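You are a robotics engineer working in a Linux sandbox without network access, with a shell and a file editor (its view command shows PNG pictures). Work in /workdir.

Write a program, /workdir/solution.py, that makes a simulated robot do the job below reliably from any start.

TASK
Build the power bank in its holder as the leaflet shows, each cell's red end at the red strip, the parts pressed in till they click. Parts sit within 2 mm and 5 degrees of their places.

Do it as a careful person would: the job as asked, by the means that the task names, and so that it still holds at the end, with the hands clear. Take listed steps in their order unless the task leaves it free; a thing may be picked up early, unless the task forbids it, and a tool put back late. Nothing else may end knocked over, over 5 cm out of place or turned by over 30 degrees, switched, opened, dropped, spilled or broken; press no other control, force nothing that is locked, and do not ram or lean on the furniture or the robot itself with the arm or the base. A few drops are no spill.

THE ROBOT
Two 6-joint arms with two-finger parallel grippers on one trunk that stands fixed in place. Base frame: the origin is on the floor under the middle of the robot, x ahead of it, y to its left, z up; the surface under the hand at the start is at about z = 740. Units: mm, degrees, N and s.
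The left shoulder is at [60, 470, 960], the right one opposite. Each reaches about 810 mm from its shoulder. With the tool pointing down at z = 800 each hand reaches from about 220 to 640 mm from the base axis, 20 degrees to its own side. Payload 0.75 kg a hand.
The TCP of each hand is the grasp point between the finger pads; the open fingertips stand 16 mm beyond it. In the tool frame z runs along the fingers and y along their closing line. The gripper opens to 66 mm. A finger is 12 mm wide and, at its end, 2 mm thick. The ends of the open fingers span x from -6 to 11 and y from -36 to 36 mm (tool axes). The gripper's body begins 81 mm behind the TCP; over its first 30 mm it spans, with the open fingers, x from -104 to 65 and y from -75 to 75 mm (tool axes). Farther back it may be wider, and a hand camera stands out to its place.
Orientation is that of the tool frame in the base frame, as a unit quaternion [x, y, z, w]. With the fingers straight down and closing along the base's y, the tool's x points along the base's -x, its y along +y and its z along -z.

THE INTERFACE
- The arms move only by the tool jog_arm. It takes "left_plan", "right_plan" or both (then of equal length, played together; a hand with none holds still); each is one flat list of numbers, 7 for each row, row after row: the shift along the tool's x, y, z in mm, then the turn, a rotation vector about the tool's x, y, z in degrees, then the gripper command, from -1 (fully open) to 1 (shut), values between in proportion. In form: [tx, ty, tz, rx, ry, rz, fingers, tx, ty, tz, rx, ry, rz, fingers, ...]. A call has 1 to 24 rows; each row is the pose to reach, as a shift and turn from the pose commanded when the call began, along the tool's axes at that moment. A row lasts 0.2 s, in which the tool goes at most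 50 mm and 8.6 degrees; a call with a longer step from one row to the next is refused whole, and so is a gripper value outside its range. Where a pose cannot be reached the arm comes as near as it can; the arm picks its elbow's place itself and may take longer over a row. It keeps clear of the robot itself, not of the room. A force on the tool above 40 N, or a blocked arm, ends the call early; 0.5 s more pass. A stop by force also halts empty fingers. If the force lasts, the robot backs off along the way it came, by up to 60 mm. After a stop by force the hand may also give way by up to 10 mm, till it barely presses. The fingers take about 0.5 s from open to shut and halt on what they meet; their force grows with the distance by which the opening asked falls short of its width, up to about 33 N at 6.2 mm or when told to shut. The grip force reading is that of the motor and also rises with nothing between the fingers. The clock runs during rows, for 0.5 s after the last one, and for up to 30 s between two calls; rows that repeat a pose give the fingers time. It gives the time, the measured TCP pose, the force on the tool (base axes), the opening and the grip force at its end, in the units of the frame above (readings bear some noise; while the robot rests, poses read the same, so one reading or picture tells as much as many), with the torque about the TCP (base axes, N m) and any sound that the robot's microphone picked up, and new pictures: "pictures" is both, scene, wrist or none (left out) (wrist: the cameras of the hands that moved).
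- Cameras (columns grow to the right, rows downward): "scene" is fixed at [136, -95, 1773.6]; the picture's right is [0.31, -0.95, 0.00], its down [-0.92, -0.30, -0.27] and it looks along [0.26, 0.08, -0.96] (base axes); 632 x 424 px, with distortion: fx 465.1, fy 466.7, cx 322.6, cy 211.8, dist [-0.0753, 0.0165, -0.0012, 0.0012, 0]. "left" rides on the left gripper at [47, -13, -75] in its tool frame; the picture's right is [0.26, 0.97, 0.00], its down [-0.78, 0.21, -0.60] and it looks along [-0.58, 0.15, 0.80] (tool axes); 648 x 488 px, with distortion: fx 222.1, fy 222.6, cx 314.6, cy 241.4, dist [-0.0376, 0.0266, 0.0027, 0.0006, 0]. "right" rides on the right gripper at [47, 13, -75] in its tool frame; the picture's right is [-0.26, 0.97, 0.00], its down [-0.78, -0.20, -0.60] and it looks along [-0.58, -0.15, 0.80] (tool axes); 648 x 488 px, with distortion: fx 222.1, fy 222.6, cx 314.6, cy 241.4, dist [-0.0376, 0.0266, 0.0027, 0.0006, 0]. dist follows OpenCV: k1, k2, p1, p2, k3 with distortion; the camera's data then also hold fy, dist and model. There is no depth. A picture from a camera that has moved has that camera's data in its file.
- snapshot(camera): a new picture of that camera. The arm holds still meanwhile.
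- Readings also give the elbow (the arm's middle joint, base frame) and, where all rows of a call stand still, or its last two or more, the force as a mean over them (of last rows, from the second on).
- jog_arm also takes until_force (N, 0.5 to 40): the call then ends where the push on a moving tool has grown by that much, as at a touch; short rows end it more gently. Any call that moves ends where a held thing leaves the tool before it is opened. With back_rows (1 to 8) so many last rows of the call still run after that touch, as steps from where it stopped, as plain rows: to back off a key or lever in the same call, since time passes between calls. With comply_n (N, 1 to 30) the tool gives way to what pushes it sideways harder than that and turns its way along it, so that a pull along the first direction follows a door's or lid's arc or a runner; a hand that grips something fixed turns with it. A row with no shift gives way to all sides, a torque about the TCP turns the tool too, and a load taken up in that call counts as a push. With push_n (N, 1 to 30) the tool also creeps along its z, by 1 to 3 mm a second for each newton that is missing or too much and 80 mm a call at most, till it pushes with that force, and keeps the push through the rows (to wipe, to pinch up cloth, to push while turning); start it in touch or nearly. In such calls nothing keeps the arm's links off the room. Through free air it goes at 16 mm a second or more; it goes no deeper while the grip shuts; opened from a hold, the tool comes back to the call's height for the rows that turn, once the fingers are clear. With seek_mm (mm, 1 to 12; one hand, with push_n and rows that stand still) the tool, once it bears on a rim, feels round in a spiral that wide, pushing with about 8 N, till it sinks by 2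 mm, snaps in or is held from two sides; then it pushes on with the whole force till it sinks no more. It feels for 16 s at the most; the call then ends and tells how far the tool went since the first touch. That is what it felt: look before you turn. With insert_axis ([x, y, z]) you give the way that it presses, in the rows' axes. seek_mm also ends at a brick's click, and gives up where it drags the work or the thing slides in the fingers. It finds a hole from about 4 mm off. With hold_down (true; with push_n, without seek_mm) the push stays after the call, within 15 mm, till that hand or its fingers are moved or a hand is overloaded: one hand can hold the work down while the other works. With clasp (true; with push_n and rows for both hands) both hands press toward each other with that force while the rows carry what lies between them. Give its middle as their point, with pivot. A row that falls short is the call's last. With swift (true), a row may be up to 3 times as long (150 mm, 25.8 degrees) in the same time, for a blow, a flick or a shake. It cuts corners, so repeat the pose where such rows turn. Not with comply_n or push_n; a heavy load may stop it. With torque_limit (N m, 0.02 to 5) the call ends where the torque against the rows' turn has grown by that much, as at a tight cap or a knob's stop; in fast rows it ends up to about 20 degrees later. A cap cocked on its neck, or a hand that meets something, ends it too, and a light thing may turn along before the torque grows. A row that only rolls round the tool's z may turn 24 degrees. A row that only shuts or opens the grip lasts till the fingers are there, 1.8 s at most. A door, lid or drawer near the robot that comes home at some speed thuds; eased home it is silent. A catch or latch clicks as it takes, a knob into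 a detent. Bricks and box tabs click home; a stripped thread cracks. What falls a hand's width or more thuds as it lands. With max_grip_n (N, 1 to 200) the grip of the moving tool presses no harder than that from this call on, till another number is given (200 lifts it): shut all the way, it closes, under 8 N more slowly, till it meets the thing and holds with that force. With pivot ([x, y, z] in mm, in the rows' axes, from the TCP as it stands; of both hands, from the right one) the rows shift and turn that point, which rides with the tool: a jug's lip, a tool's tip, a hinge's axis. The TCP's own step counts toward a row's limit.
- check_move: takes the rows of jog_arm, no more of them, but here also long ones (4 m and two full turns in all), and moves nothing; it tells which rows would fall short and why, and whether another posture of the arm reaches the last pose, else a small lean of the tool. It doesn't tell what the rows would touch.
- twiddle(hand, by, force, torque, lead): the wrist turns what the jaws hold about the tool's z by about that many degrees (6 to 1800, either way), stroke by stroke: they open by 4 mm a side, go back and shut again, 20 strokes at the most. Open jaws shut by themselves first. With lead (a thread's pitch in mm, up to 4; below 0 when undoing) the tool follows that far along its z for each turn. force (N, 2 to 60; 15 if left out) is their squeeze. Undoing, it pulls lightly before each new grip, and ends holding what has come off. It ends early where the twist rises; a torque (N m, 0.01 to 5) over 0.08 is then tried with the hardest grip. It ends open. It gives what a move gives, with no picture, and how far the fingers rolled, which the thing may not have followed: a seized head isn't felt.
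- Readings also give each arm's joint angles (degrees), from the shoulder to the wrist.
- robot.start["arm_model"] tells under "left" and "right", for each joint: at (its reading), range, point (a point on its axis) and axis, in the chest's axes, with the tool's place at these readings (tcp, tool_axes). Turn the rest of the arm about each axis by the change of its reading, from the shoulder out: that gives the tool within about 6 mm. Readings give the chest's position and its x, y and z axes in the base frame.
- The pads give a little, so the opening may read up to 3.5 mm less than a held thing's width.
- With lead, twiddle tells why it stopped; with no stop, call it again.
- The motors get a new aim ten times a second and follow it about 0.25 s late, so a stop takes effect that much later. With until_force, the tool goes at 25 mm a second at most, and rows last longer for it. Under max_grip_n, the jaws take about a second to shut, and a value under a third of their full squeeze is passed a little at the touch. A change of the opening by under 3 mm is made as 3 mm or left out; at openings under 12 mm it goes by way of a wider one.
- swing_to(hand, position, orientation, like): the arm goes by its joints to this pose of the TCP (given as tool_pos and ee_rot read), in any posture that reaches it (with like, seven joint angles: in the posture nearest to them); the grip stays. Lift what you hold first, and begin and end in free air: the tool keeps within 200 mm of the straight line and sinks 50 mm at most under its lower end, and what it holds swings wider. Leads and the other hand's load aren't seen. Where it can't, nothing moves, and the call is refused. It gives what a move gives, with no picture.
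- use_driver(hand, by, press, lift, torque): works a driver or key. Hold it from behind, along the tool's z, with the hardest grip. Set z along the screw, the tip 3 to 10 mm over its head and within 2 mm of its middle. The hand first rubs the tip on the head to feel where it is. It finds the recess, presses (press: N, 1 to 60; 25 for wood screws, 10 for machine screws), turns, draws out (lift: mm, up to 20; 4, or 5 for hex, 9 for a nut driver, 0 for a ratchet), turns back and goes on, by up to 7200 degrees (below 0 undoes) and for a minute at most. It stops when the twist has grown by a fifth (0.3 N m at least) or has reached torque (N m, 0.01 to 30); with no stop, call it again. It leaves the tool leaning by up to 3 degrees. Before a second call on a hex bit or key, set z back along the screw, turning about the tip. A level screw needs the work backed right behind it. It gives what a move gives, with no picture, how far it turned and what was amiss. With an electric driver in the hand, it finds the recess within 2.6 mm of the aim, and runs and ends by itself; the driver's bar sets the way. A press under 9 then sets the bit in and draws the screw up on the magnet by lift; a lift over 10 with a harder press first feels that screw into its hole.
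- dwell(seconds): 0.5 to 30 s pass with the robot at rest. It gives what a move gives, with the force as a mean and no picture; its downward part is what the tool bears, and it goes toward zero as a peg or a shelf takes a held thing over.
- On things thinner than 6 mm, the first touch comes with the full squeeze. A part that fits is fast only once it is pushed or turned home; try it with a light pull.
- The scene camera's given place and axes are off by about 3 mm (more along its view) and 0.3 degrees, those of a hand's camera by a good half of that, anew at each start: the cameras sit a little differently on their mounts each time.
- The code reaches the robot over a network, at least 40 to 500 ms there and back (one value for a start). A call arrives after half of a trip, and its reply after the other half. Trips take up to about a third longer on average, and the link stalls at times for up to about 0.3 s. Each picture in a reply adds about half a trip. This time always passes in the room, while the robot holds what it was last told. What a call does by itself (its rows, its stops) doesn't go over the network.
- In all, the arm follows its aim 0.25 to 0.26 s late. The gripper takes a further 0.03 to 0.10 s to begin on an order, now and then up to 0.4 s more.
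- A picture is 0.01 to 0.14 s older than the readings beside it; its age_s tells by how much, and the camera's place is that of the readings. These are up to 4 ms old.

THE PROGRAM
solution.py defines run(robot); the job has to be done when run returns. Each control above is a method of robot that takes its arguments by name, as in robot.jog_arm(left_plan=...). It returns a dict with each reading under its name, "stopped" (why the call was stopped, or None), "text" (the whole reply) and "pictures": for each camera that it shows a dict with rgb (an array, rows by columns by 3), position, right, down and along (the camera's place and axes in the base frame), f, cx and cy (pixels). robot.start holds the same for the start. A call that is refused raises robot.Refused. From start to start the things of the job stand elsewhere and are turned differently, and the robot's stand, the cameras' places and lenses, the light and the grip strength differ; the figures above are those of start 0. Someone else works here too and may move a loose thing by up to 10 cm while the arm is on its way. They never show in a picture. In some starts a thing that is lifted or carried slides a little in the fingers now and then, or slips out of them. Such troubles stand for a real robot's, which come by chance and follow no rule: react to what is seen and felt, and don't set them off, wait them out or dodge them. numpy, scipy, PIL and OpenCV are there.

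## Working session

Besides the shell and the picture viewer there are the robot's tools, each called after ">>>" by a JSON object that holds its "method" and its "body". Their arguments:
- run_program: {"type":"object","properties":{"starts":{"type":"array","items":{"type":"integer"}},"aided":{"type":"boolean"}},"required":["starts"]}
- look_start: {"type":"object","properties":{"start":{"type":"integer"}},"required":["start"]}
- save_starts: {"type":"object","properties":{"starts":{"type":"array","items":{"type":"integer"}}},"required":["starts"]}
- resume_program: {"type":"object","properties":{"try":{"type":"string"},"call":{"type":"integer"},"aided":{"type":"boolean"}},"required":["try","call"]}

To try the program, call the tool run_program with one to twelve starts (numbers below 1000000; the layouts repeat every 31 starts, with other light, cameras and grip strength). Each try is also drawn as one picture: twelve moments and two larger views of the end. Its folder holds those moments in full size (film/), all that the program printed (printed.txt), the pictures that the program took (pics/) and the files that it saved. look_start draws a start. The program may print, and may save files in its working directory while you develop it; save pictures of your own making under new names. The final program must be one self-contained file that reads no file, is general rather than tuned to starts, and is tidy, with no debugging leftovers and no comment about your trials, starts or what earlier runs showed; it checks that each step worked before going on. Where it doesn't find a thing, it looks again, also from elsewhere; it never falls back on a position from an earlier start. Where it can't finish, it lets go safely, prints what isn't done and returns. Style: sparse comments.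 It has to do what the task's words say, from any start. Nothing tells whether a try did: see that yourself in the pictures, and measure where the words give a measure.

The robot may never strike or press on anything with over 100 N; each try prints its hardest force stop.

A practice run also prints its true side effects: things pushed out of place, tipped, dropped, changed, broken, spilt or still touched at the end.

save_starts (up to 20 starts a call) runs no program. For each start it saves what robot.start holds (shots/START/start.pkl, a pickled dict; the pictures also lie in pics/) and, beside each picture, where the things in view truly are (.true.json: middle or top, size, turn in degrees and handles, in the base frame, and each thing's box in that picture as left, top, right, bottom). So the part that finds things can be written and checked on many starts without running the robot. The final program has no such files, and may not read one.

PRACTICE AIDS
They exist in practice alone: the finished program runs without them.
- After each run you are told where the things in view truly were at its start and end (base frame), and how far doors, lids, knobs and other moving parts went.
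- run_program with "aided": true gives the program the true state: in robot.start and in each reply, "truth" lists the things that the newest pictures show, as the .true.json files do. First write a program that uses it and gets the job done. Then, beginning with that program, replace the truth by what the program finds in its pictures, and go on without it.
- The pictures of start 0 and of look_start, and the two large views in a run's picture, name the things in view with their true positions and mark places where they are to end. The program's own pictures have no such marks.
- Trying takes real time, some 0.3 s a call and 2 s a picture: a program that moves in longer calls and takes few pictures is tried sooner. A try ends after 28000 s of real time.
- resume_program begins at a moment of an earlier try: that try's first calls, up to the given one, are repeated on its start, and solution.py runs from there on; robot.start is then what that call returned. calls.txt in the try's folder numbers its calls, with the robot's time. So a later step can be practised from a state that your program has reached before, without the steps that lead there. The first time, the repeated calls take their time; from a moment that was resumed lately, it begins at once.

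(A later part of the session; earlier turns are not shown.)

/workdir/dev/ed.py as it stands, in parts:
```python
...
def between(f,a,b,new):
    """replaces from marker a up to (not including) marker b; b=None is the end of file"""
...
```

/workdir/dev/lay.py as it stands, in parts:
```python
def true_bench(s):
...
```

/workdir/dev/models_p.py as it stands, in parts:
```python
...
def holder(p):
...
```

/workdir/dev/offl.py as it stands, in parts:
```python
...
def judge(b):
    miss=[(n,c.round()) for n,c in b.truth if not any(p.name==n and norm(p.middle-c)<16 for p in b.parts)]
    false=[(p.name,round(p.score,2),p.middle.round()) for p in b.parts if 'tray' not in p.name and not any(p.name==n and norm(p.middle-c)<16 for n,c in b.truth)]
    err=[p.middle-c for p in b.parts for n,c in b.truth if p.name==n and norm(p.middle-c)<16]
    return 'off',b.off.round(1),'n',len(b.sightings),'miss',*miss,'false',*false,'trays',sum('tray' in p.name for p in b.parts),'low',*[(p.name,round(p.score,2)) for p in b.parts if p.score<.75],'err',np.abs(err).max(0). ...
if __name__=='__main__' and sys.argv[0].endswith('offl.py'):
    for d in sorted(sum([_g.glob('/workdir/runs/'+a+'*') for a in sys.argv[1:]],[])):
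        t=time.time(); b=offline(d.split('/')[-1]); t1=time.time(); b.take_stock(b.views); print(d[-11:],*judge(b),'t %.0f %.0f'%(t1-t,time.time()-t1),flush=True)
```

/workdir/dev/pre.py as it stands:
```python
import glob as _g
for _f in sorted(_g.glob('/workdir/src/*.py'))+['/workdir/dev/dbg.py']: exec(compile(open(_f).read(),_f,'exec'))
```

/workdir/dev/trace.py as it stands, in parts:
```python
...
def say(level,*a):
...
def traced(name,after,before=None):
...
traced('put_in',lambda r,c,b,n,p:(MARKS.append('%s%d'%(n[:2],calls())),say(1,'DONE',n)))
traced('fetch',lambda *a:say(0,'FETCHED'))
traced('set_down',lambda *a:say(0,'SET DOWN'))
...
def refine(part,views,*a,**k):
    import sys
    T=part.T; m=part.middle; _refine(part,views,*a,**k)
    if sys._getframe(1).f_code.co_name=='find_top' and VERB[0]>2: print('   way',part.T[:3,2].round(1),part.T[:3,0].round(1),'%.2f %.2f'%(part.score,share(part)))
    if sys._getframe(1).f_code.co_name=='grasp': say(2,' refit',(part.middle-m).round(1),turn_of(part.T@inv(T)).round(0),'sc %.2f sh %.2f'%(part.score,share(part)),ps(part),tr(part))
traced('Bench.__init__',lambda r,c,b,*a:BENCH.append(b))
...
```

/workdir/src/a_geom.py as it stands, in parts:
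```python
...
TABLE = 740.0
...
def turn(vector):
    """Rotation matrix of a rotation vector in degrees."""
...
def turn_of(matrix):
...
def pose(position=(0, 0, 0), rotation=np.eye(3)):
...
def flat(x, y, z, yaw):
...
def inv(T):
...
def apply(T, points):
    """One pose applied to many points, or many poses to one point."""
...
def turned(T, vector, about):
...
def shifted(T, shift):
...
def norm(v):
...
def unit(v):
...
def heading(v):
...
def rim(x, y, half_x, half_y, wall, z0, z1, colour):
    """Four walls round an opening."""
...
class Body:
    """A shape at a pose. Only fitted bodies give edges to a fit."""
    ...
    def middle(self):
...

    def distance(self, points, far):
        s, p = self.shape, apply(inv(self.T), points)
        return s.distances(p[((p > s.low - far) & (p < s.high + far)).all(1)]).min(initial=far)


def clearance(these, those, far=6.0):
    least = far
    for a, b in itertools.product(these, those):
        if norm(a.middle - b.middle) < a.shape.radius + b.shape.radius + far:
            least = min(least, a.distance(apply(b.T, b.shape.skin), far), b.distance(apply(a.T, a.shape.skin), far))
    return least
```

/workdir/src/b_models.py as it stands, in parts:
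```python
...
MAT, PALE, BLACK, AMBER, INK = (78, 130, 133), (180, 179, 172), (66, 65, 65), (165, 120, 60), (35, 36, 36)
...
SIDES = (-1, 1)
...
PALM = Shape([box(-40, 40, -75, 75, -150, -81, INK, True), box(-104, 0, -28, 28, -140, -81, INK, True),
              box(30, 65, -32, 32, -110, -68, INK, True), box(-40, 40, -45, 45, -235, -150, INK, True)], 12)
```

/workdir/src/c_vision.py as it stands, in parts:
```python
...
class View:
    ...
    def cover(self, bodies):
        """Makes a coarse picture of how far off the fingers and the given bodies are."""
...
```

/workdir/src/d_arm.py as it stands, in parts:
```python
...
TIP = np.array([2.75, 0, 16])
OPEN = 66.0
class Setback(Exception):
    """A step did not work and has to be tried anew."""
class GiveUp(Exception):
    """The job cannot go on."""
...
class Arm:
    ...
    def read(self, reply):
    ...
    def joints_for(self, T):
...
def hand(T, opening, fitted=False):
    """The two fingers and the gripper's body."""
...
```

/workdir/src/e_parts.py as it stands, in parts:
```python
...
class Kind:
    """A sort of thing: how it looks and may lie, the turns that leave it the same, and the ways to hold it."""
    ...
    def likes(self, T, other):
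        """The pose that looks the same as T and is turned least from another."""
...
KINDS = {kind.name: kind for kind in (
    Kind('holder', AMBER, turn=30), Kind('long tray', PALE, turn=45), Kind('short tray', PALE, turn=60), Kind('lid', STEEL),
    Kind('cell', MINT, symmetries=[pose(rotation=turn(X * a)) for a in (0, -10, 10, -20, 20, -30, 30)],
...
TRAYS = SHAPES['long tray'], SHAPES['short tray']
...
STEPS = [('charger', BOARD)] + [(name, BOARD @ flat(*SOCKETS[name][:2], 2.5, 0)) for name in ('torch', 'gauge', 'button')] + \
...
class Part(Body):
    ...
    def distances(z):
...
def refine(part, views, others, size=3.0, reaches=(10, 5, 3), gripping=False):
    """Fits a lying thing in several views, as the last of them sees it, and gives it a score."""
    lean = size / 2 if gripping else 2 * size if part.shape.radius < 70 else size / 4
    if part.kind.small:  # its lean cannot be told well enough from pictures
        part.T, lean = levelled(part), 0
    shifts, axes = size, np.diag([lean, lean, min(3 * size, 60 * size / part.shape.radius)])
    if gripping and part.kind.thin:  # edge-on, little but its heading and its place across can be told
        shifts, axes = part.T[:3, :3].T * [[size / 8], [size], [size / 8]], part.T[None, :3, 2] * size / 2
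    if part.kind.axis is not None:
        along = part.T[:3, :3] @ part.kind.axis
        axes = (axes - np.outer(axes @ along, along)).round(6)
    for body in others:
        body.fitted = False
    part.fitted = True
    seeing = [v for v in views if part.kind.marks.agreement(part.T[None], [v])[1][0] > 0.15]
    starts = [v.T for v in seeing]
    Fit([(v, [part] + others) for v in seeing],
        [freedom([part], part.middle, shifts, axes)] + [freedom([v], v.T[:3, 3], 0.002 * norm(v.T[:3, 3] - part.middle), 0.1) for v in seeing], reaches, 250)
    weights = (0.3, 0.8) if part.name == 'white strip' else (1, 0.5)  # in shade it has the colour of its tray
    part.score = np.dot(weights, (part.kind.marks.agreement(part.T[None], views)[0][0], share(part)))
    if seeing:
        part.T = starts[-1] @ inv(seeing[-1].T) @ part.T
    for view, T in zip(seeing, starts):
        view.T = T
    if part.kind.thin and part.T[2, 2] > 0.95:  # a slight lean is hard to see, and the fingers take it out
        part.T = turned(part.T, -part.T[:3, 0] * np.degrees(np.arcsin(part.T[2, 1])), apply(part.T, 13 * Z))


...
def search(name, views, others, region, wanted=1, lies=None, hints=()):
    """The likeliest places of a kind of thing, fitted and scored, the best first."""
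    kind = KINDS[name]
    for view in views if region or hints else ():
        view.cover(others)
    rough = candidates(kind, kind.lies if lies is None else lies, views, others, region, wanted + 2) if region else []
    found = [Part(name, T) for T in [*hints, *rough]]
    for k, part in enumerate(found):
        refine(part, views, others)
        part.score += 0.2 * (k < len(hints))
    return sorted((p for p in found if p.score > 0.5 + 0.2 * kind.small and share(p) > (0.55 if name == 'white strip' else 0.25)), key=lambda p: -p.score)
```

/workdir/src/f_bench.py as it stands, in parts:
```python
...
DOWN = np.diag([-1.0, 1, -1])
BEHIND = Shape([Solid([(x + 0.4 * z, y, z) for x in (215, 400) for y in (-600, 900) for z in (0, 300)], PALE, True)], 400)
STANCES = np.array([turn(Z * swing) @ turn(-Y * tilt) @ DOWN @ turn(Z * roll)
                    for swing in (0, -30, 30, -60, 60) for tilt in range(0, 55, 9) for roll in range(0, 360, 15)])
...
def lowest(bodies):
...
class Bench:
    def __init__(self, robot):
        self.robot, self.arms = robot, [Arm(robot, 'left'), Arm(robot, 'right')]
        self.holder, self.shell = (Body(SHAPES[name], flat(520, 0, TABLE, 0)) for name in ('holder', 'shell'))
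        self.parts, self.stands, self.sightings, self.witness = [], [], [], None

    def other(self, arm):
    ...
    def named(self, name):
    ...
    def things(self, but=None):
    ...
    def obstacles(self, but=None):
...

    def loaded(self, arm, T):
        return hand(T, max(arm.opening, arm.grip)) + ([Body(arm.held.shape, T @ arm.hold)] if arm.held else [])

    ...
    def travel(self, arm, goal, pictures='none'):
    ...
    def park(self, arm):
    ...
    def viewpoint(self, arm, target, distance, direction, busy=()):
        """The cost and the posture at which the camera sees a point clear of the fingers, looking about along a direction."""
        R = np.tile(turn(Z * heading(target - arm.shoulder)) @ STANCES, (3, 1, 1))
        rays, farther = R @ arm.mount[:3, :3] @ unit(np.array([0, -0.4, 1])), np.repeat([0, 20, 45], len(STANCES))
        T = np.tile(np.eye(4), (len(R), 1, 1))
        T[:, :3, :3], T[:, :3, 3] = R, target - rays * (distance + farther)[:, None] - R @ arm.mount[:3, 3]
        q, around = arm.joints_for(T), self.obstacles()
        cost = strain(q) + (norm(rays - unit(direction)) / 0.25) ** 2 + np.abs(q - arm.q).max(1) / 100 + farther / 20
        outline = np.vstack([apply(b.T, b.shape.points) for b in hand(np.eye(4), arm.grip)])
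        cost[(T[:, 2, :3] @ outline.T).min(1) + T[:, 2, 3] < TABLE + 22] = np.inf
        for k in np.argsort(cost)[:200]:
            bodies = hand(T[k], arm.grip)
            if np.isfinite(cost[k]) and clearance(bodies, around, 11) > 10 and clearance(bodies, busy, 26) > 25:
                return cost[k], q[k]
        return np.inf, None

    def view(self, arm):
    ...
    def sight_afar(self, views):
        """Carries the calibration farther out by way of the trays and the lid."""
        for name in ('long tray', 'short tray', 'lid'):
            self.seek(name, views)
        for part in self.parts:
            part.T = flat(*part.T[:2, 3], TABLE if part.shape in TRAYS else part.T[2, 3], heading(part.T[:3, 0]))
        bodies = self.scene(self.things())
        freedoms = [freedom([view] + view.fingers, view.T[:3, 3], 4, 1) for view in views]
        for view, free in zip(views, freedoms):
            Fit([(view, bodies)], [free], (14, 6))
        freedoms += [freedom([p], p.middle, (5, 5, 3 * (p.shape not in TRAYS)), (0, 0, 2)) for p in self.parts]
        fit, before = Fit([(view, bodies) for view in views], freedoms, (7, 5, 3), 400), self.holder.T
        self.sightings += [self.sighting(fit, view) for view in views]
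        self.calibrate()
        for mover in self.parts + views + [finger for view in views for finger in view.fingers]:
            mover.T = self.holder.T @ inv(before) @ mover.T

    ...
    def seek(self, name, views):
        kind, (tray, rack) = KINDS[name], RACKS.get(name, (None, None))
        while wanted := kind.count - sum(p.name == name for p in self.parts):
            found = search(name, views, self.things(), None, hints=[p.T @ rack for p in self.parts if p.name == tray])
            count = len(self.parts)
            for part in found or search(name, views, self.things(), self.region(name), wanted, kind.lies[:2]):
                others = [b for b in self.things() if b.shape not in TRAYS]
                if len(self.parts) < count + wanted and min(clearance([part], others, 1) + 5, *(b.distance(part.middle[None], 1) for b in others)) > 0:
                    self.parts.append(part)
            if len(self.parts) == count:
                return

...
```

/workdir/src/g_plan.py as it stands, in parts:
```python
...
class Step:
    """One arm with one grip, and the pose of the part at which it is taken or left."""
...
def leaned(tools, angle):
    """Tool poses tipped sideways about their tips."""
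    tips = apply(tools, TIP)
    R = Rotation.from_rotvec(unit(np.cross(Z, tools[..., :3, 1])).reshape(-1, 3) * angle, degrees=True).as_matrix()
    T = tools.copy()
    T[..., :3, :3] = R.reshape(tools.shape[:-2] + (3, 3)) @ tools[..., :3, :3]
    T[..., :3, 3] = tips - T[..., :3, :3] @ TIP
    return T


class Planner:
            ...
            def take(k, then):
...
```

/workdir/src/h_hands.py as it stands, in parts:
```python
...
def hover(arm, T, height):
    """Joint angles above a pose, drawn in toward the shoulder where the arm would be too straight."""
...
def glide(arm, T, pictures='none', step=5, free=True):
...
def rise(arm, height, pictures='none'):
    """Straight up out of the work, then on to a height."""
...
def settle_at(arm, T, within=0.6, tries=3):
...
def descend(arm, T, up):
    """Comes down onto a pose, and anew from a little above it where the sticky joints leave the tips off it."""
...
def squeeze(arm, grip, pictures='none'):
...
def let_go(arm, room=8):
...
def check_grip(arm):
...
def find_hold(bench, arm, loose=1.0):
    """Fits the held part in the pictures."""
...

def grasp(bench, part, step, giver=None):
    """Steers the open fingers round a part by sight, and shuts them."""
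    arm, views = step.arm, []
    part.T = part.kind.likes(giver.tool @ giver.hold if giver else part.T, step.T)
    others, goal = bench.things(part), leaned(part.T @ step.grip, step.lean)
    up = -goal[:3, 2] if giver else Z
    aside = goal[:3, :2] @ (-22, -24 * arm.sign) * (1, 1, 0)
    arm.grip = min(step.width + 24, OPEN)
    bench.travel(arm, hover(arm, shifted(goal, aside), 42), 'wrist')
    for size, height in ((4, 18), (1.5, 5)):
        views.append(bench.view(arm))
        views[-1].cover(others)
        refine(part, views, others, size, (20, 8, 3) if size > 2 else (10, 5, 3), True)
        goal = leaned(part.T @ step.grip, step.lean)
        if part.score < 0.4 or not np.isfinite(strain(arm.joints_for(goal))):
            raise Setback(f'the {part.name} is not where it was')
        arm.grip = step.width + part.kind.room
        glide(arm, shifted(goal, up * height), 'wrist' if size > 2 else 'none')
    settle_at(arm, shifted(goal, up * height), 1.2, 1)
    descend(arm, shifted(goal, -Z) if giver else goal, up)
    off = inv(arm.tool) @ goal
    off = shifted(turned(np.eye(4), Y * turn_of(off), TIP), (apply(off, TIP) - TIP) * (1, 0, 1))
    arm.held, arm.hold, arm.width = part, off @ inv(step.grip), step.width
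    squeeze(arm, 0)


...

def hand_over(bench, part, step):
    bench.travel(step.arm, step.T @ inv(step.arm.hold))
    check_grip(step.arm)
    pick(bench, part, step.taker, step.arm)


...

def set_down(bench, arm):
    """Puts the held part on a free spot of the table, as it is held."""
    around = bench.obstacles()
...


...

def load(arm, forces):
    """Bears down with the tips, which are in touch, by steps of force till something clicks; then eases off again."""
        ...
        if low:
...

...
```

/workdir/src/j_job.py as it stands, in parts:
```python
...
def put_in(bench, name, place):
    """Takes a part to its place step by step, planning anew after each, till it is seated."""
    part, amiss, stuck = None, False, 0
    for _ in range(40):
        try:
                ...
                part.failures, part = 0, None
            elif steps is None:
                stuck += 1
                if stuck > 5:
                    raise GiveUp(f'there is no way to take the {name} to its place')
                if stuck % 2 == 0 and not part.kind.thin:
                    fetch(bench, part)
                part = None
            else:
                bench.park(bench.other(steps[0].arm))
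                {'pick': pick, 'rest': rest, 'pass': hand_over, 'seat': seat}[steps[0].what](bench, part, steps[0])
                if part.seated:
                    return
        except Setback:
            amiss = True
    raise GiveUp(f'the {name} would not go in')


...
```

View /tmp/v.png

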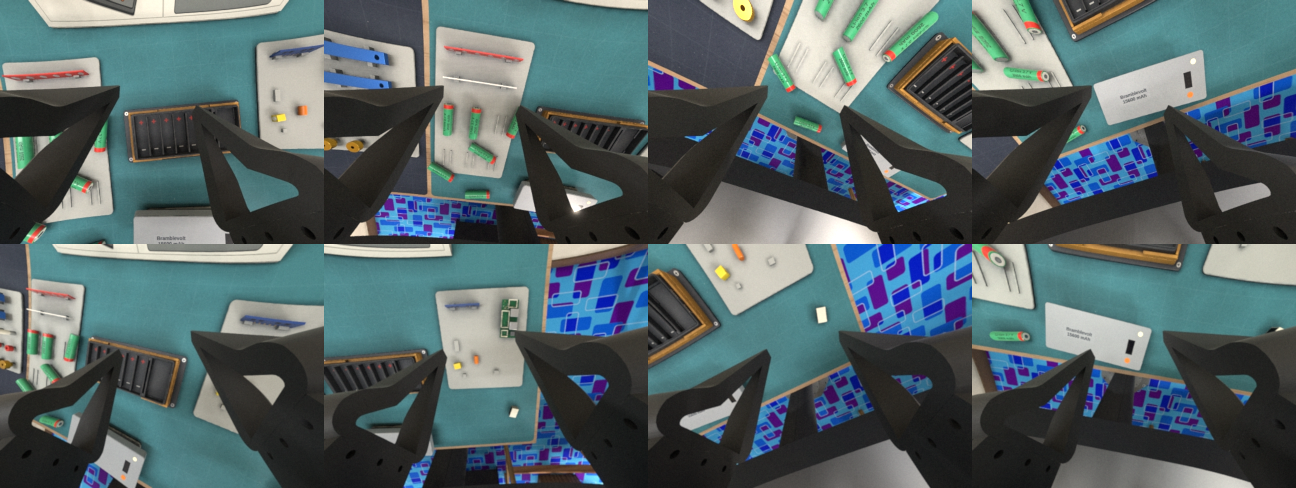

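```bash
cd /workdir; ./e <<'EOF'
sub(E,"else size / 4\n","else min(size / 4, 0.8)\n")
sub(E,"    shifts, axes = size, np.diag(","    shifts, axes = (size, size, min(size, 4)), np.diag(")
sub(E,"        refine(part, views, others)\n        part.score +=","        if kind.shape in TRAYS:\n            refine(part, views, others, 15, (36, 12))\n        refine(part, views, others)\n        part.score +=")
sub(E,"Kind('long tray', PALE, turn=45), Kind('short tray', PALE, turn=60)","Kind('short tray', PALE, turn=60), Kind('long tray', PALE, turn=45)")
sub(F,"('long tray', 'short tray', 'lid')","('short tray', 'long tray', 'lid')")
sub(F,"if b.shape not in TRAYS]\n","if b.shape not in TRAYS or part.shape in TRAYS]\n")
sub('dev/offl.py',"'trays',sum('tray' in p.name for p in b.parts)","'trays',[round(p.score,2) for p in b.parts if 'tray' in p.name]")
sub('dev/offl.py',"t1=time.time(); b.take_stock","t1=time.time(); b.sight_afar(b.views); b.take_stock")
EOF
sed -n 1,3p dev/offl.py >/dev/null; grep -n "sight_afar" dev/offl.py | cut -c1-80; (python dev/offl.py 066 > /tmp/o1 2>&1 & python dev/offl.py 060 > /tmp/o2 2>&1; wait); cat /tmp/o1 /tmp/o2 | cut -c1-260
```

```text
40:        t=time.time(); b=offline(d.split('/')[-1]); t1=time.time(); b.sight_a
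/066_start0 off [-1.2  7.5  0. ] n 21 miss false trays [np.float64(0.98), np.float64(1.07)] low err [5. 3. 4.] t 12 39
066_start10 off [-1.9  0.5  0. ] n 21 miss false trays [np.float64(1.09), np.float64(0.97)] low err [3. 2. 4.] t 9 41
/066_start2 off [-1.9 -1.7  0. ] n 21 miss false trays [np.float64(1.03), np.float64(0.71)] low ('long tray', np.float64(0.71)) err [3. 2. 3.] t 0 48
/066_start7 off [ 5.9 -0.5  0. ] n 21 miss false trays [np.float64(1.05), np.float64(0.95)] low err [1. 2. 2.] t 10 40
/066_start8 off [ 3.3 -7.3  0. ] n 21 miss false trays [np.float64(1.15), np.float64(0.95)] low ('charger', np.float64(0.69)) err [5. 4. 1.] t 10 51
/066_start9 off [7.9 2.8 0. ] n 21 miss false trays [np.float64(1.16), np.float64(1.05)] low err [7. 2. 3.] t 9 48
/060_start0 off [-2.   7.3  0. ] n 21 miss false trays [np.float64(0.99), np.float64(1.05)] low err [4. 3. 4.] t 12 42
/060_start1 off [4.5 5.2 0. ] n 21 miss false trays [np.float64(1.09), np.float64(1.06)] low err [5. 3. 2.] t 9 42
/060_start3 off [ 2.5 -9.1  0. ] n 21 miss false trays [np.float64(1.09), np.float64(0.98)] low err [4. 6. 2.] t 9 41
/060_start5 off [-5.4 -2.5  0. ] n 21 miss false trays [np.float64(1.07), np.float64(1.03)] low err [2. 3. 5.] t 10 47
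/060_start6 off [ 3.4 -5.6  0. ] n 21 miss false trays [np.float64(1.15), np.float64(1.01)] low ('guard', np.float64(0.74)) err [5. 4. 8.] t 10 45
/060_start8 off [ 3.6 -6.6  0. ] n 21 miss false trays [np.float64(1.14), np.float64(0.91)] low ('charger', np.float64(0.67)) err [5. 3. 1.] t 10 42
```

```bash
cd /workdir; cat > /tmp/t.py <<'EOF'
exec(open('/workdir/dev/pre.py').read()); exec(open('/workdir/dev/lay.py').read())
for s in range(31):
    b=true_bench(s); lid=b.named('lid')
    for p in b.parts:
        if p is lid or 'tray' in p.name: continue
        P=apply(inv(lid.T)@p.T,p.shape.points); d=np.maximum(np.abs(P[:,0])-39,np.abs(P[:,1])-92).min()
        if d<8: print(s,p.name,'%.1f'%d,'lid',lid.T[:3,3].round(),round(heading(lid.T[:3,0])),'rel',apply(inv(lid.T)@p.T,np.outer(SIDES,X*p.shape.high[0])).round().tolist())
EOF
python /tmp/t.py; timeout 560 python /tmp/lay1.py
```

```text
9 cell -6.5 lid [317. -59. 760.] 3 rel [[42.0, 92.0, -11.0], [-22.0, 95.0, -11.0]]
11 cell 6.0 lid [318. -10. 760.] -4 rel [[109.0, 68.0, -11.0], [45.0, 65.0, -11.0]]
19 cell 6.2 lid [370. -13. 760.] 8 rel [[-44.0, 100.0, -11.0], [-83.0, 150.0, -11.0]]
24 cell -0.1 lid [402.  65. 760.] 0 rel [[45.0, 79.0, -11.0], [-15.0, 103.0, -11.0]]
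25 cell 2.2 lid [357.  80. 760.] 10 rel [[16.0, 129.0, -11.0], [53.0, 76.0, -11.0]]
27 cell -3.8 lid [342.   8. 760.] -4 rel [[-42.0, 61.0, -11.0], [-86.0, 107.0, -11.0]]
0 [485. -85.] 16 
1 [535. -35.] 16 
2 [535.  15.] 16 
3 [535. -35.] 16 NONE gauge [644 -74 745]; button(4 s1 r1.1)
4 [485.  65.] 16 
5 [485.  65.] 16 
6 [535. -35.] 16 button(2 s1 r0.6)
7 [535. -35.] 16 
8 [535. -35.] 16 
9 [485. -35.] 16 NONE cell [322  35 749]
10 [485.  15.] 16 
11 [485.  15.] 16 torch(4 s1 r1.3)
12 [485.  65.] 16 
13 [535. -35.] 16 
14 [485.  15.] 16 NONE gauge [614 -45 745]; button(4 s0 r1.1)
15 [535. -35.] 16 
16 [535. -35.] 16 
17 [485.  15.] 16 
18 [ 535. -135.] 16 
19 [535. -35.] 16 NONE gauge [624 -18 745]; button(4 s1 r1.1)
20 [485.  15.] 16 
21 [535. -35.] 16 NONE button [625  34 744]
22 [535.  15.] 16 
23 [485. -35.] 16 
24 [535.  65.] 16 gauge(4 s1 r1.1); NONE cell [417 156 749]
25 [535. 115.] 16 
26 [485.  15.] 16 
27 [535. -35.] 16 NONE button [652 -74 744]
28 [485. -35.] 16 
29 [535. -35.] 16 
30 [535.  15.] 15 no button
```

```bash
cd /workdir; timeout 560 python /tmp/lay2.py 2>&1 | cut -c1-220
```

```text
3 gauge [644.  -74.  745.4] zhead -68 ['798 h-43', '706 h34'] []
  finite picks 3
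   plan R 145 5.7 [  37.   66.   44.  -15.   35. -155.] 8.7 -3.6
   plan R 144 7.2 [ 37.  68.  41. -14.  37.  24.] 14.1 4.1
   free 5.7 right 38 180 10 [ 32.  65.  48.  15.  30. 157.] 25 skew 22
   free 5.1 right 35 180 10 [ 32.  67.  43.  12.  37. 161.] 25 skew 22
14 gauge [614.  -45.  745.4] zhead -160 ['756 h-43', '698 h37'] []
  finite picks 8
   plan R 41 3.7 [ 42.  63.  53. -33.  28.  46.] 13.2 -5.4
   plan R 8 3.7 [ 42.  63.  53. -33.  28.  46.] 13.2 -5.4
   free 8.0 right 38 15 10 [35. 64. 50. 15. 30. -8.] 31 skew -74
   free 8.0 right 38 30 10 [35. 64. 50. 15. 30.  7.] 29 skew -87
19 gauge [624.  -18.  745.4] zhead 68 ['746 h-41', '723 h39'] []
  finite picks 0
   free -5.6 right 41 15 0 [39. 69. 41.  0. 29. 15.] 32 skew 49
   free -6.7 right 41 30 -10 [ 41.  69.  40. -15.  31.  53.] 28 skew 27
30 gauge [642.   64.  745.4] zhead -98 ['710 h-35', '790 h43'] []
  finite picks 3
   plan L 146 9.6 [-42.  68.  47.  50.  33. -70.] 3.6 -7.2
   plan L 145 11.8 [-38.  67.  43.  18.  35. 135.] 10.9 -5.0
   free 4.9 left 44 0 -20 [-30.  66.  48. -36.  30.  51.] 30 skew 133
   free 4.7 left 38 330 -10 [-33.  67.  43. -14.  33.  -9.] 24 skew 168
21 button [625.   34.  744.5] zhead -172 ['714 h-38', '757 h42'] []
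  finite picks 0
   free 6.3 left 44 330 -10 [-35.  65.  50. -23.  23.   1.] 16 skew -123
   free 5.3 left 41 330 -10 [-35.  67.  46. -17.  29.  -5.] 16 skew -122
27 button [652.  -74.  744.5] zhead -40 ['804 h-43', '712 h34'] []
  finite picks 2
   plan R 62 7.1 [ 30.  66.  50.  35.  25. -47.] 5.7 1.1
   plan R 63 7.1 [ 30.  66.  50.  35.  25. -47.] 5.7 1.1
   free 3.4 right 38 180 10 [ 31.  67.  44.  14.  32. 158.] 18 skew -6
   free 2.5 right 35 180 10 [ 32.  69.  38.  11.  39. 161.] 18 skew -6
```

```bash
cd /workdir; sed -n 1,74p src/a_geom.py; cat dev/r5.py dev/r1.py dev/rec.py
```

```text
"""Builds the power bank in its holder with two soft arms, guided by the hand cameras."""
import contextlib
import functools
import itertools

import cv2
import numpy as np
from scipy.spatial import ConvexHull
from scipy.spatial.transform import Rotation

TABLE = 740.0
X, Y, Z = np.eye(3)


# ---------------------------------------------------------------- poses

def turn(vector):
    """Rotation matrix of a rotation vector in degrees."""
    return cv2.Rodrigues(np.radians(np.asarray(vector, float)))[0]


def turn_of(matrix):
    return Rotation.from_matrix(matrix[..., :3, :3]).as_rotvec(degrees=True)


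def pose(position=(0, 0, 0), rotation=np.eye(3)):
    T = np.eye(4)
    T[:3, :3], T[:3, 3] = rotation, position
    return T


def flat(x, y, z, yaw):
    return pose((x, y, z), turn(Z * yaw))


def inv(T):
    return pose(-T[:3, :3].T @ T[:3, 3], T[:3, :3].T)


def apply(T, points):
    """One pose applied to many points, or many poses to one point."""
    return np.asarray(points, float) @ np.swapaxes(T[..., :3, :3], -1, -2) + T[..., :3, 3]


def turned(T, vector, about):
    R = turn(vector)
    return pose(about - R @ about, R) @ T


def shifted(T, shift):
    return pose(shift) @ T


def screw(twist):
    """Rigid motion of a twist (shift at the origin, turn in radians)."""
    v, w = twist[:3], twist[3:]
    a = np.linalg.norm(w) + 1e-9
    wv = np.cross(w, v)
    shift = v + wv * 2 * (np.sin(a / 2) / a) ** 2 + np.cross(w, wv) * ((a - np.sin(a)) / a ** 3 if a > 1e-3 else 1 / 6)
    return pose(shift, cv2.Rodrigues(w)[0])


def norm(v):
    return np.linalg.norm(v, axis=-1)


def unit(v):
    return v / (norm(v)[..., None] + 1e-12)


def heading(v):
    return np.degrees(np.arctan2(v[1], v[0]))


def run(robot):
    robot=Rec(robot); VERB[0]=CFG.get('v',2); LOUD[0]=CFG.get('loud',1)
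    try:
        t=robot.start['t']; best=None
        for name,call in CFG['sts']:
            D=pickle.load(open(glob.glob('/workdir/runs/'+name)[0]+'/log.pkl','rb')); r=D['log'][call-D['base']][2]
            d=norm(np.subtract(r['left_tool_pos'],robot.start['left_tool_pos']))+norm(np.subtract(r['right_tool_pos'],robot.start['right_tool_pos']))+abs(r['t']-t)/10
            if best is None or d<best[0]: best=d,name,call
        b=resumed(robot,*best[1:])
        exec(CFG.get('pre',''))
        for k in CFG['steps']: put_in(b,*STEPS[k])
        if CFG.get('withdraw'): withdraw(b)
    except GiveUp as e: say(0,'GIVEUP',e)
    except Exception: crash()
    finally: finish()
_run=run
def run(robot):
    robot=Rec(robot); VERB[0]=CFG.get('v',2); LOUD[0]=CFG.get('loud',0)
    try: _run(robot)
    except Exception: crash()
    finally: finish()


import pickle, time, os, copy, glob
np.set_printoptions(precision=2, suppress=True, linewidth=200)
LOG = []; STATES = {}; BENCH = []; BASE = [0]
def calls(): return BASE[0] + len(LOG) - 1
def light(r):
    r = dict(r, pictures={c: dict(p, rgb=None) for c, p in r.get('pictures', {}).items()}, text='')
    if 'truth' in r: r['truth'] = [{k: t[k] for k in ('name', 'centre', 'yaw', 'tilt', 'foot_top_z')} for t in r['truth']]
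    return r
class Rec:
    def __init__(s, r): s.r = r; s.start = r.start; s.Refused = r.Refused; LOG.append(('start', {}, r.start))
    def __getattr__(s, n):
        def f(**k):
            if BENCH: STATES[calls()] = state(BENCH[0])
            x = getattr(s.r, n)(**k)
            if n != 'check_move': LOG.append((n, k, light(x)))
            return x
        return f
def dump(**k):
    if BENCH: STATES[calls()] = state(BENCH[0])
    pickle.dump(STATES, open('states.pkl', 'wb'))
    pickle.dump(dict(k, log=LOG, base=BASE[0]), open('log.pkl', 'wb'))
def state(b):
    return dict(calls=calls(), holder=b.holder.T, shell=b.shell.T, sight=[(s[0].side, *s[1:]) for s in b.sightings], parts=[(p.name, p.T, p.seated) for p in b.parts], sided=[len(p.symmetries) < len(p.kind.symmetries) for p in b.parts],
              arms=[dict({k: copy.deepcopy(v) for k, v in a.__dict__.items() if k not in ('reply', 'robot', 'held')}, held=b.parts.index(a.held) if a.held in b.parts else None) for a in b.arms])
def restore(b, st):
    b.holder.T = st['holder']; b.shell.T = st.get('shell', st['holder']); b.sightings = [(b.arms[s[0] == 'right'], *s[1:]) for s in st['sight']]
    b.parts = [Part(n, T) for n, T, _ in st['parts']]
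    for p, (_, _, s) in zip(b.parts, st['parts']): p.seated = s
    for p, s in zip(b.parts, st.get('sided', [])): p.symmetries = p.symmetries[::1 + s]
    for a, d in zip(b.arms, st['arms']): a.__dict__.update(copy.deepcopy(d)); a.held = None if d['held'] is None else b.parts[d['held']]
def resumed(robot, run, call):
    b = Bench(robot); d = glob.glob('/workdir/runs/%03d_*' % run if isinstance(run, int) else '/workdir/runs/' + run)[0]
    st = pickle.load(open(d + '/states.pkl', 'rb'))[call] if isinstance(call, int) else pickle.load(open(d + '/' + call + '.pkl', 'rb'))
    restore(b, st); BASE[0] = st['calls']; return b
```

```bash
cd /workdir; ./e <<'EOF'
sub(A,'''    T = np.eye(4)
    T[:3, :3], T[:3, 3] = rotation, position
    return T''','''    T = np.zeros(np.broadcast_shapes(np.shape(position)[:-1], rotation.shape[:-2]) + (4, 4))
    T[..., :3, :3], T[..., :3, 3], T[..., 3, 3] = rotation, position, 1
    return T''')
between(F,"STANCES = ","BESIDE",'''STANCES = np.array([[[turn(Z * swing) @ turn(-Y * tilt) @ DOWN @ turn(Z * roll) for roll in range(0, 360, 15)]
                     for tilt in range(0, 55, 3)] for swing in range(-60, 61, 15)])
''')
sub(F,"@ STANCES, (3, 1, 1))","@ STANCES[::2, ::3].reshape(-1, 3, 3), (3, 1, 1))")
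sub(F,"np.repeat([0, 20, 45], len(STANCES))","np.repeat([0, 20, 45], len(R) // 3)")
sub(F,'''        T = np.tile(np.eye(4), (len(R), 1, 1))
        T[:, :3, :3], T[:, :3, 3] = R, target - rays * (distance + farther)[:, None] - R @ arm.mount[:3, 3]
''','''        T = pose(target - rays * (distance + farther)[:, None] - R @ arm.mount[:3, 3], R)
''')
sub(F,"self.parts, self.stands, self.sightings, self.witness = [], [], [], None","self.parts, self.stands, self.sightings, self.tried, self.witness = [], [], [], [], None")
sub(F,"    def loaded(self, arm, T):",'''    def on_mat(self, points):
        """Which points lie well within the table's edges."""
        return (np.abs(points[..., :2] - self.holder.T[:2, 3]) < (185, 290)).all(-1)

    def strain(self, arm, T):
        """How awkward poses of the tool are, the more so where they have been tried before."""
        tries = sum((a is arm) & (norm(T[:, :3, 3] - P[:3, 3]) < 25) & ((T[:, :3, :3] * P[:3, :3]).sum((1, 2)) > 2.88) for a, P in self.tried)
        return np.maximum(strain(arm.joints_for(T)), strain(arm.joints_for(shifted(T, Z * 15)))) + 2 * tries ** 2

    def loaded(self, arm, T):''')
sub(G,'''np.maximum(strain(arm.joints_for(T)), strain(arm.joints_for(shifted(T, Z * 15)))) + \\
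            (tilt / 36) ** 2 + (slant / 55) ** 2 + (T''','''self.bench.strain(arm, T) + (tilt / 36) ** 2 + (slant / 55) ** 2 + \\
            (T''')
sub(G,'''    T = tools.copy()
    T[..., :3, :3] = R.reshape(tools.shape[:-2] + (3, 3)) @ tools[..., :3, :3]
    T[..., :3, 3] = tips - T[..., :3, :3] @ TIP
    return T''','''    R = R.reshape(tools.shape[:-2] + (3, 3)) @ tools[..., :3, :3]
    return pose(tips - R @ TIP, R)''')
between(H,"def grasp(","def hand_over",'''def reach(bench, part, step, opening, up=Z, depth=0):
    """Steers the fingers to their place at a part by sight, and gives the pose that they were to take."""
    arm, others, views = step.arm, bench.things(part), []
    goal = leaned(part.T @ step.grip, step.lean)
    aside = goal[:3, :2] @ (-22, -24 * arm.sign) * (1, 1, 0)
    arm.grip = min(step.width + 24, OPEN)
    bench.travel(arm, hover(arm, shifted(goal, aside), 42), 'wrist')
    for size, height in ((4, 18), (1.5, 5)):
        views.append(bench.view(arm))
        views[-1].cover(others)
        refine(part, views, others, size, (20, 8, 3) if size > 2 else (10, 5, 3), True)
        goal = leaned(part.T @ step.grip, step.lean)
        if part.score < 0.4 or not np.isfinite(strain(arm.joints_for(goal))):
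            raise Setback(f'the {part.name} is not where it was')
        arm.grip = opening
        glide(arm, shifted(goal, up * height), 'wrist' if size > 2 else 'none')
    settle_at(arm, shifted(goal, up * height), 1.2, 1)
    descend(arm, shifted(goal, -Z * depth), up)
    return goal


def grasp(bench, part, step, giver=None):
    arm = step.arm
    part.T = part.kind.likes(giver.tool @ giver.hold if giver else part.T, step.T)
    goal = reach(bench, part, step, step.width + part.kind.room, *((-(part.T @ step.grip)[:3, 2], 1) if giver else ()))
    off = inv(arm.tool) @ goal
    off = shifted(turned(np.eye(4), Y * turn_of(off), TIP), (apply(off, TIP) - TIP) * (1, 0, 1))
    arm.held, arm.hold, arm.width = part, off @ inv(step.grip), step.width
    squeeze(arm, 0)


def lift(bench, arm, pictures='none'):
    """Raises the held part, after sliding it out where it lies under the lid's rim."""
    def room(shift, bodies):
        return clearance(bench.loaded(arm, shifted(arm.tool, shift))[::-1], bodies, 3)
    lid, around = [bench.named('lid')], bench.obstacles()
    if room(12 * Z, lid) < 1.5:
        shifts = (turn(Z * yaw) @ X * far + Z for far in range(6, 70, 6) for yaw in range(0, 360, 30))
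        free = (s for s in shifts if room(s + 12 * Z, lid) > 2.9 and min(room(s * (u, u, 1), around) for u in (0.5, 1)) > min(room(Z, around), 0) - 1)
        glide(arm, shifted(arm.tool, next(free, Z)), step=3, free=False)
    rise(arm, 35, pictures)


def pick(bench, part, step, giver=None):
    arm = step.arm
    grasp(bench, part, step, giver)
    if part.name == 'torch' and step.width < 13 and (arm.opening > 9.9) != (step.width > 11):  # its sides differ too little for the camera
        arm.hold, arm.width = arm.hold @ flat(0, 0, 0, 90), 22 - step.width
    check_grip(arm)
    if giver:
        let_go(giver, 14)
        glide(giver, giver.tool @ pose(-Z * 45), step=10, free=False)
        bench.park(giver)
        rise(arm, 5, 'wrist')
    else:
        lift(bench, arm, 'wrist')
    find_hold(bench, arm)


''')
between(H,"def set_down","def load(","")
open('/workdir/src/hh_awkward.py','w').write('''

# ---------------------------------------------------------------- parts that lie where no proper grip gets at them

def set_down(bench, arm):
    """Puts the held part on a free spot of the table, as it is held."""
    around, grid = bench.obstacles(), np.mgrid[-180:60:20, -280:281:20, 0:1].reshape(3, -1).T + bench.holder.T[:3, 3]
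    ways = [shifted(turned(arm.tool, Z * yaw, arm.tip), -arm.tip) for yaw in (0, -30, 30, -60, 60, -90, 90)]
    spots = np.vstack([shifted(T, grid + Z * (0.5 - lowest(bench.loaded(arm, T)))) for T in ways])
    strains = bench.strain(arm, spots)
    for room, limit in ((25, 1), (14, 3), (7, 8), (2, 30)):
        for T in (spots[k] for k in np.argsort(strains) if strains[k] < limit):
            if clearance(bench.loaded(arm, T)[::-1], around, room) >= room:
                bench.travel(arm, hover(arm, T, 25))
                glide(arm, T, step=3, free=False)
                let_go(arm, 10)
                return rise(arm, 40)
    raise Setback('no spot is free')


def stances(bench, arm, tips, limit=40):
    """The tool's poses with its tips at any of some points and its jaws about level, and their costs."""
    R = turn(Z * heading(tips[0] - arm.shoulder)) @ STANCES[np.abs(STANCES[..., 2, 1]) < 0.3]
    T = pose(np.array(tips)[:, None] - R @ TIP, R).reshape(-1, 4, 4)
    cost = bench.strain(arm, T) + (T[:, 2, 1] / 0.2) ** 2
    ok = (cost < limit) & ((T[:, 2, :3] @ PALM.points.T).min(1) + T[:, 2, 3] > TABLE + 6)
    return T[ok], cost[ok]


def fetch(bench, part):
    """Pinches a part in whatever way works and puts it down where there is room; false if there is no way."""
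    around, points, options = bench.obstacles(part), apply(part.T, part.shape.points), []
    for arm, up in itertools.product(bench.arms, (0, 1.5)):
        for T, cost in zip(*stances(bench, arm, [part.middle + Z * up])):
            width = np.ptp(points @ T[:3, 1])
            if width < 40:
                options.append((cost + width / 2 + up, Step('pick', arm, inv(part.T) @ T, width, part.T)))
    for room, (_, step) in itertools.product((3, 0.2), sorted(options, key=lambda option: option[0])):
        if clearance(hand(part.T @ step.grip, step.width + part.kind.room)[::-1], around, room) >= room:
            bench.tried.append((step.arm, part.T @ step.grip))
            bench.park(bench.other(step.arm))
            grasp(bench, part, step)
            step.arm.width = max(step.arm.opening + 1, 6)
            check_grip(step.arm)
            lift(bench, step.arm)
            set_down(bench, step.arm)
            return True
    return False


def shoves(part):
    """Where the tips may be set to slide a part, which way, and how hard they bear down: behind a cell, on top of a block."""
    if part.name != 'cell':
        return [(part.middle + Z * (part.middle[2] - part.foot + 2), turn(Z * yaw) @ X, 5) for yaw in range(0, 360, 30)]
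    frame = flat(*part.middle, heading(part.T[:3, 0]))
    ways = [((-40, y, -2), X) for y in (0, -3, 3, -6, 6)] + [((x, -17, -2), Y) for x in (0, -27, 27)]
    return [(apply(frame, np.multiply(point, (side, side, 1))), frame[:3, :3] @ way * side, 0) for point, way in ways for side in SIDES]


def shove(bench, part):
    """Slides a part with shut fingers to where there is more room; false if there is no way."""
    around, options = bench.obstacles(part), []

    def room(shift):
        return clearance([Body(part.shape, shifted(part.T, shift))], around, 15)

    def ease(shift):
        return room(shift + 8 * Z) - max(min(norm((part.middle + shift - arm.shoulder)[:2]) for arm in bench.arms) - 640, 0) / 4
    for tip, way, force in shoves(part):
        for shift in np.outer(range(15, 100, 15), way):
            if room(shift + Z) < min(room(Z), 0) - 1 or not bench.on_mat(part.middle + shift) and shift[0] < 0:
                break
            options.append((ease(shift) - norm(shift) / 30 - norm(np.cross(tip - part.middle, way)) / 4, tip, shift, force))
    for gain, tip, shift, force in sorted(options, key=lambda option: -option[0]):
        ways = [(cost, arm, T) for arm in bench.arms for T, cost in zip(*stances(bench, arm, [tip])) if gain > ease(0 * Z) - 5]
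        for _, arm, T in sorted(ways, key=lambda way: way[0])[:600:3]:
            if np.isfinite(strain(arm.joints_for(shifted(T, shift)))) and \\
                    all(clearance(hand(shifted(T, s), 0), around, 1.5) >= 1.5 for s in (shift, 0 * Z, 25 * Z, shift / 2, shift + 25 * Z)):
                bench.tried.append((arm, T))
                bench.park(bench.other(arm))
                T = reach(bench, part, Step('shove', arm, inv(part.T) @ T, 0, part.T), 0)
                for arm.push, end in ((-force * Z, T), (unit(shift) * force / 2 - force * Z, shifted(T, shift))):
                    glide(arm, end, step=3, free=False)
                arm.push, part.T = np.zeros(3), shifted(part.T, shift)
                rise(arm, 40)
                return True
    return False
''')
between(J,"            elif steps is None:","        except Setback:\n            amiss",'''            elif steps is None:
                part.failures += 1
                if part.failures > 1:
                    stuck += not (part.kind.small and fetch(bench, part) or not part.kind.thin and shove(bench, part))
                    part.failures = 1
                if stuck > 2:
                    raise GiveUp(f'there is no way to take the {name} to its place')
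                part = None
            else:
                step = steps[0]
                bench.tried += [(s.arm, leaned(s.T @ s.grip, s.lean)) for s in (step, step.taker) if s]
                bench.park(bench.other(step.arm))
                {'pick': pick, 'rest': rest, 'pass': hand_over, 'seat': seat}[step.what](bench, part, step)
                if part.seated:
                    return
''')
sub(J,"    part, amiss, stuck = None, False, 0\n","    part, amiss, stuck, bench.tried = None, False, 0, []\n")
sub('dev/trace.py',"traced('fetch',lambda *a:say(0,'FETCHED'))","traced('fetch',lambda r,*a:say(0,'FETCH',r))\ntraced('shove',lambda r,c,b,p:say(0,'SHOVE',r,(p.middle-c).round()),lambda b,p:p.middle)")
sub('dev/trace.py',"co_name=='grasp'","co_name=='reach'")
EOF
cat > /tmp/lay3.py <<'EOF'
exec(open('/workdir/dev/pre.py').read()); exec(open('/workdir/dev/lay.py').read())
class Done(Exception): pass
def reach(b,part,step,*a):
    T=part.T@step.grip; f=sys._getframe(1).f_locals
    print('   ',step.what,step.arm.side,step.arm.joints_for(T).round(),'w %.0f'%step.width,'tip',(apply(T,TIP)-part.middle).round(),'z',T[:3,2].round(2),'room %.1f'%clearance(hand(T,step.width+9*(step.width>0)),b.obstacles(part)),f.get('shift')); raise Done
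Bench.park=lambda *a:0
for s,name in ((3,'gauge'),(14,'gauge'),(19,'gauge'),(30,'gauge'),(21,'button'),(27,'button'),(9,'cell'),(24,'cell')):
    b=true_bench(s)
    for n,place in STEPS:
        if n==name: break
        p=b.named(n); p.T=b.shell.T@place; p.seated=True
    part=min((p for p in b.parts if p.name==name),key=lambda p:clearance([p],[b.named('lid')],20)); print(s,name,part.middle)
    for f in (fetch,shove):
        t=time.time(); b.tried=[]
        try: print('   ',f.__name__,f(b,part))
        except Done: pass
        print('       %.0f s'%(time.time()-t),flush=True)
EOF
timeout 560 python /tmp/lay3.py
```

```text
3 gauge [644.  -74.  745.4]
    pick right [34. 67. 43.  0. 34. 15.] w 18 tip [0. 0. 0.] z [ 0.49  0.33 -0.81] room 3.3 None
       0 s
    shove right [ 30.  63.  54.  35.  24. -47.] w 0 tip [0. 0. 7.] z [ 0.46  0.53 -0.71] room 4.6 [-22.5  -38.97   0.  ]
       0 s
14 gauge [614.  -45.  745.4]
    pick right [37. 63. 53. -0. 25.  0.] w 30 tip [0. 0. 0.] z [ 0.5   0.38 -0.78] room 5.8 None
       0 s
    shove right [37. 62. 53. -0. 26.  0.] w 0 tip [0. 0. 7.] z [ 0.5   0.38 -0.78] room 6.0 [-51.96 -30.     0.  ]
       0 s
19 gauge [624.  -18.  745.4]
    fetch False
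       0 s
    shove right [39. 67. 43.  0. 27. 15.] w 0 tip [0. 0. 7.] z [ 0.52  0.42 -0.74] room 4.3 [ -0. -90.   0.]
       0 s
30 gauge [642.   64.  745.4]
    pick left [-38.  68.  43.  21.  34. -32.] w 21 tip [0. 0. 0.] z [ 0.59 -0.21 -0.78] room 3.3 None
       0 s
    shove left [-35.  65.  47.  -0.  29.   0.] w 0 tip [ 0. -0.  7.] z [ 0.52 -0.36 -0.78] room 6.0 [-45.    77.94   0.  ]
       0 s
21 button [625.   34.  744.5]
    pick left [-38.  66.  49.  -0.  24. -15.] w 16 tip [-0. -0.  0.] z [ 0.53 -0.41 -0.74] room 3.4 None
       0 s
    shove left [-41.  67.  45.  25.  30. -36.] w 0 tip [ 0. -0.  6.] z [ 0.62 -0.26 -0.74] room 3.8 [-37.5   64.95   0.  ]
       0 s
27 button [652.  -74.  744.5]
    pick right [ 30.  68.  43.  21.  33. 147.] w 17 tip [0. 0. 0.] z [ 0.41  0.47 -0.78] room 5.2 None
       0 s
    shove right [ 30.  66.  46.  26.  30. -37.] w 0 tip [ 0. -0.  6.] z [ 0.44  0.5  -0.74] room 5.4 [-45.   -77.94   0.  ]
       0 s
9 cell [322.  35. 749.]
    fetch False
       6 s
    shove left [ -51.   44.   83.  -13.   46. -123.] w 0 tip [40.  7. -2.] z [-0.04 -0.2  -0.98] room 5.0 [-15.    -0.26   0.  ]
       89 s
24 cell [417. 156. 749.]
    fetch False
       4 s
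    shove left [ -38.   32.  107.  -16.   34. -117.] w 0 tip [-37.  15.  -2.] z [ 0.01 -0.21 -0.98] room 6.0 [13.91 -5.62 -0.  ]
       42 s
```

```bash
cd /workdir; ./e <<'EOF'
K='src/hh_awkward.py'
between(A,"    def distance(self, points, far):","def clearance",'''    def distances(self, points, far):
        s, p = self.shape, apply(inv(self.T), points)
        near, found = ((p > s.low - far) & (p < s.high + far)).all(-1), np.full(p.shape[:-1], float(far))
        found[near] = s.distances(p[near])
        return found


''')
sub(A,"a.distance(apply(b.T, b.shape.skin), far), b.distance(apply(a.T, a.shape.skin), far))","a.distances(apply(b.T, b.shape.skin), far).min(), b.distances(apply(a.T, a.shape.skin), far).min())")
sub(F,"b.distance(part.middle[None], 1) for","b.distances(part.middle[None], 1)[0] for")
between(K,"def stances(","def fetch",'''def stances(bench, arm, tip):
    """The tool's poses with its tips at a point and its jaws about level, and their costs."""
    R = turn(Z * heading(tip - arm.shoulder)) @ STANCES[np.abs(STANCES[..., 2, 1]) < 0.3]
    T = pose(tip - R @ TIP, R)
    cost = bench.strain(arm, T) + (T[:, 2, 1] / 0.2) ** 2
    ok = (cost < 40) & ((T[:, 2, :3] @ PALM.points.T).min(1) + T[:, 2, 3] > TABLE + 6)
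    return T[ok], cost[ok]


''')
sub(K,"[part.middle + Z * up]","part.middle + Z * up")
between(K,"def shove(",None,'''def shove(bench, part):
    """Slides a part with shut fingers to where there is more room; false if there is no way."""
    around, options = [b for b in bench.obstacles(part) if norm(b.middle - part.middle) < b.shape.radius + 220], []
    skin = np.vstack([apply(b.T, b.shape.skin[::5]) for b in hand(np.eye(4), 0)])

    def room(shift):
        return clearance([Body(part.shape, shifted(part.T, shift))], around, 15)

    def trouble(shift):
        return max(min(norm((part.middle + shift - arm.shoulder)[:2]) for arm in bench.arms) - 640, 0) / 4 - room(shift + 8 * Z)
    for (tip, way, force), arm in itertools.product(shoves(part), bench.arms):
        T, cost = stances(bench, arm, tip)
        for shift in np.outer(range(0, 100, 15), way):
            points = skin @ T[:, :3, :3].swapaxes(1, 2) + T[:, None, :3, 3] + shift
            tight = 4 - np.min([b.distances(points, 4).min(1) for b in around], 0)
            cost = np.maximum(cost, strain(arm.joints_for(shifted(T, shift))) + tight ** 3)
            T, cost = T[cost < 30], cost[cost < 30]
            if not len(T) or room(shift + Z) < min(room(Z), 0) - 1 or not bench.on_mat(part.middle + shift) and shift[0] < 0:
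                break
            if trouble(shift) < trouble(0 * Z) - 1:
                aside = norm(np.cross(tip - part.middle, way))
                options.append((trouble(shift) + norm(shift) / 30 + aside / 4 + cost.min() / 3, arm, T[cost.argmin()], shift, force))
    if options:
        _, arm, T, shift, force = min(options, key=lambda option: option[0])
        bench.tried.append((arm, T))
        bench.park(bench.other(arm))
        T = reach(bench, part, Step('shove', arm, inv(part.T) @ T, 0, part.T), 0)
        for arm.push, end in ((-force * Z, T), (unit(shift) * force / 2 - force * Z, shifted(T, shift))):
            glide(arm, end, step=3, free=False)
        arm.push, part.T = np.zeros(3), shifted(part.T, shift)
        rise(arm, 40)
    return bool(options)
''')
EOF
grep -n "\.distance(" src/* dev/*.py; timeout 560 python /tmp/lay3.py | grep -v pick
```

```text
3 gauge [644.  -74.  745.4]
       0 s
    shove right [ 30.  64.  50.  27.  28. -39.] w 0 tip [0. 0. 7.] z [ 0.44  0.51 -0.74] room 6.0 [-22.5  -38.97   0.  ]
       1 s
14 gauge [614.  -45.  745.4]
       0 s
    shove right [ 34.  64.  48.  19.  35. 149.] w 0 tip [0. 0. 7.] z [ 0.36  0.47 -0.81] room 6.0 [-51.96 -30.     0.  ]
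       1 s
19 gauge [624.  -18.  745.4]
    fetch False
       0 s
    shove right [39. 67. 43. -0. 27.  0.] w 0 tip [-0.  0.  7.] z [ 0.52  0.42 -0.74] room -1.2 [ -0. -90.   0.]
       0 s
30 gauge [642.   64.  745.4]
       0 s
    shove left [-31.  65.  48. -26.  29.  37.] w 0 tip [0. 0. 7.] z [ 0.43 -0.51 -0.74] room 6.0 [-45.    77.94   0.  ]
       1 s
21 button [625.   34.  744.5]
       0 s
    shove left [-34.  67.  45. -25.  30.  36.] w 0 tip [ 0. -0.  6.] z [ 0.41 -0.53 -0.74] room 6.0 [-37.5   64.95   0.  ]
       1 s
27 button [652.  -74.  744.5]
       0 s
    shove right [ 30.  66.  46.  26.  30. -37.] w 0 tip [ 0. -0.  6.] z [ 0.44  0.5  -0.74] room 5.4 [-45.   -77.94   0.  ]
       1 s
9 cell [322.  35. 749.]
    fetch False
       6 s
    shove left [-47.  42.  98. -58.  46. -45.] w 0 tip [-40.  -1.  -2.] z [-0.34 -0.53 -0.78] room 0.4 [74.99  1.31 -0.  ]
       14 s
24 cell [417. 156. 749.]
    fetch False
       3 s
    shove left [ -27.   40.  101.  -61.   34. -102.] w 0 tip [39. -9. -2.] z [ 0.06 -0.58 -0.81] room 3.1 [-55.63  22.48   0.  ]
       7 s
```

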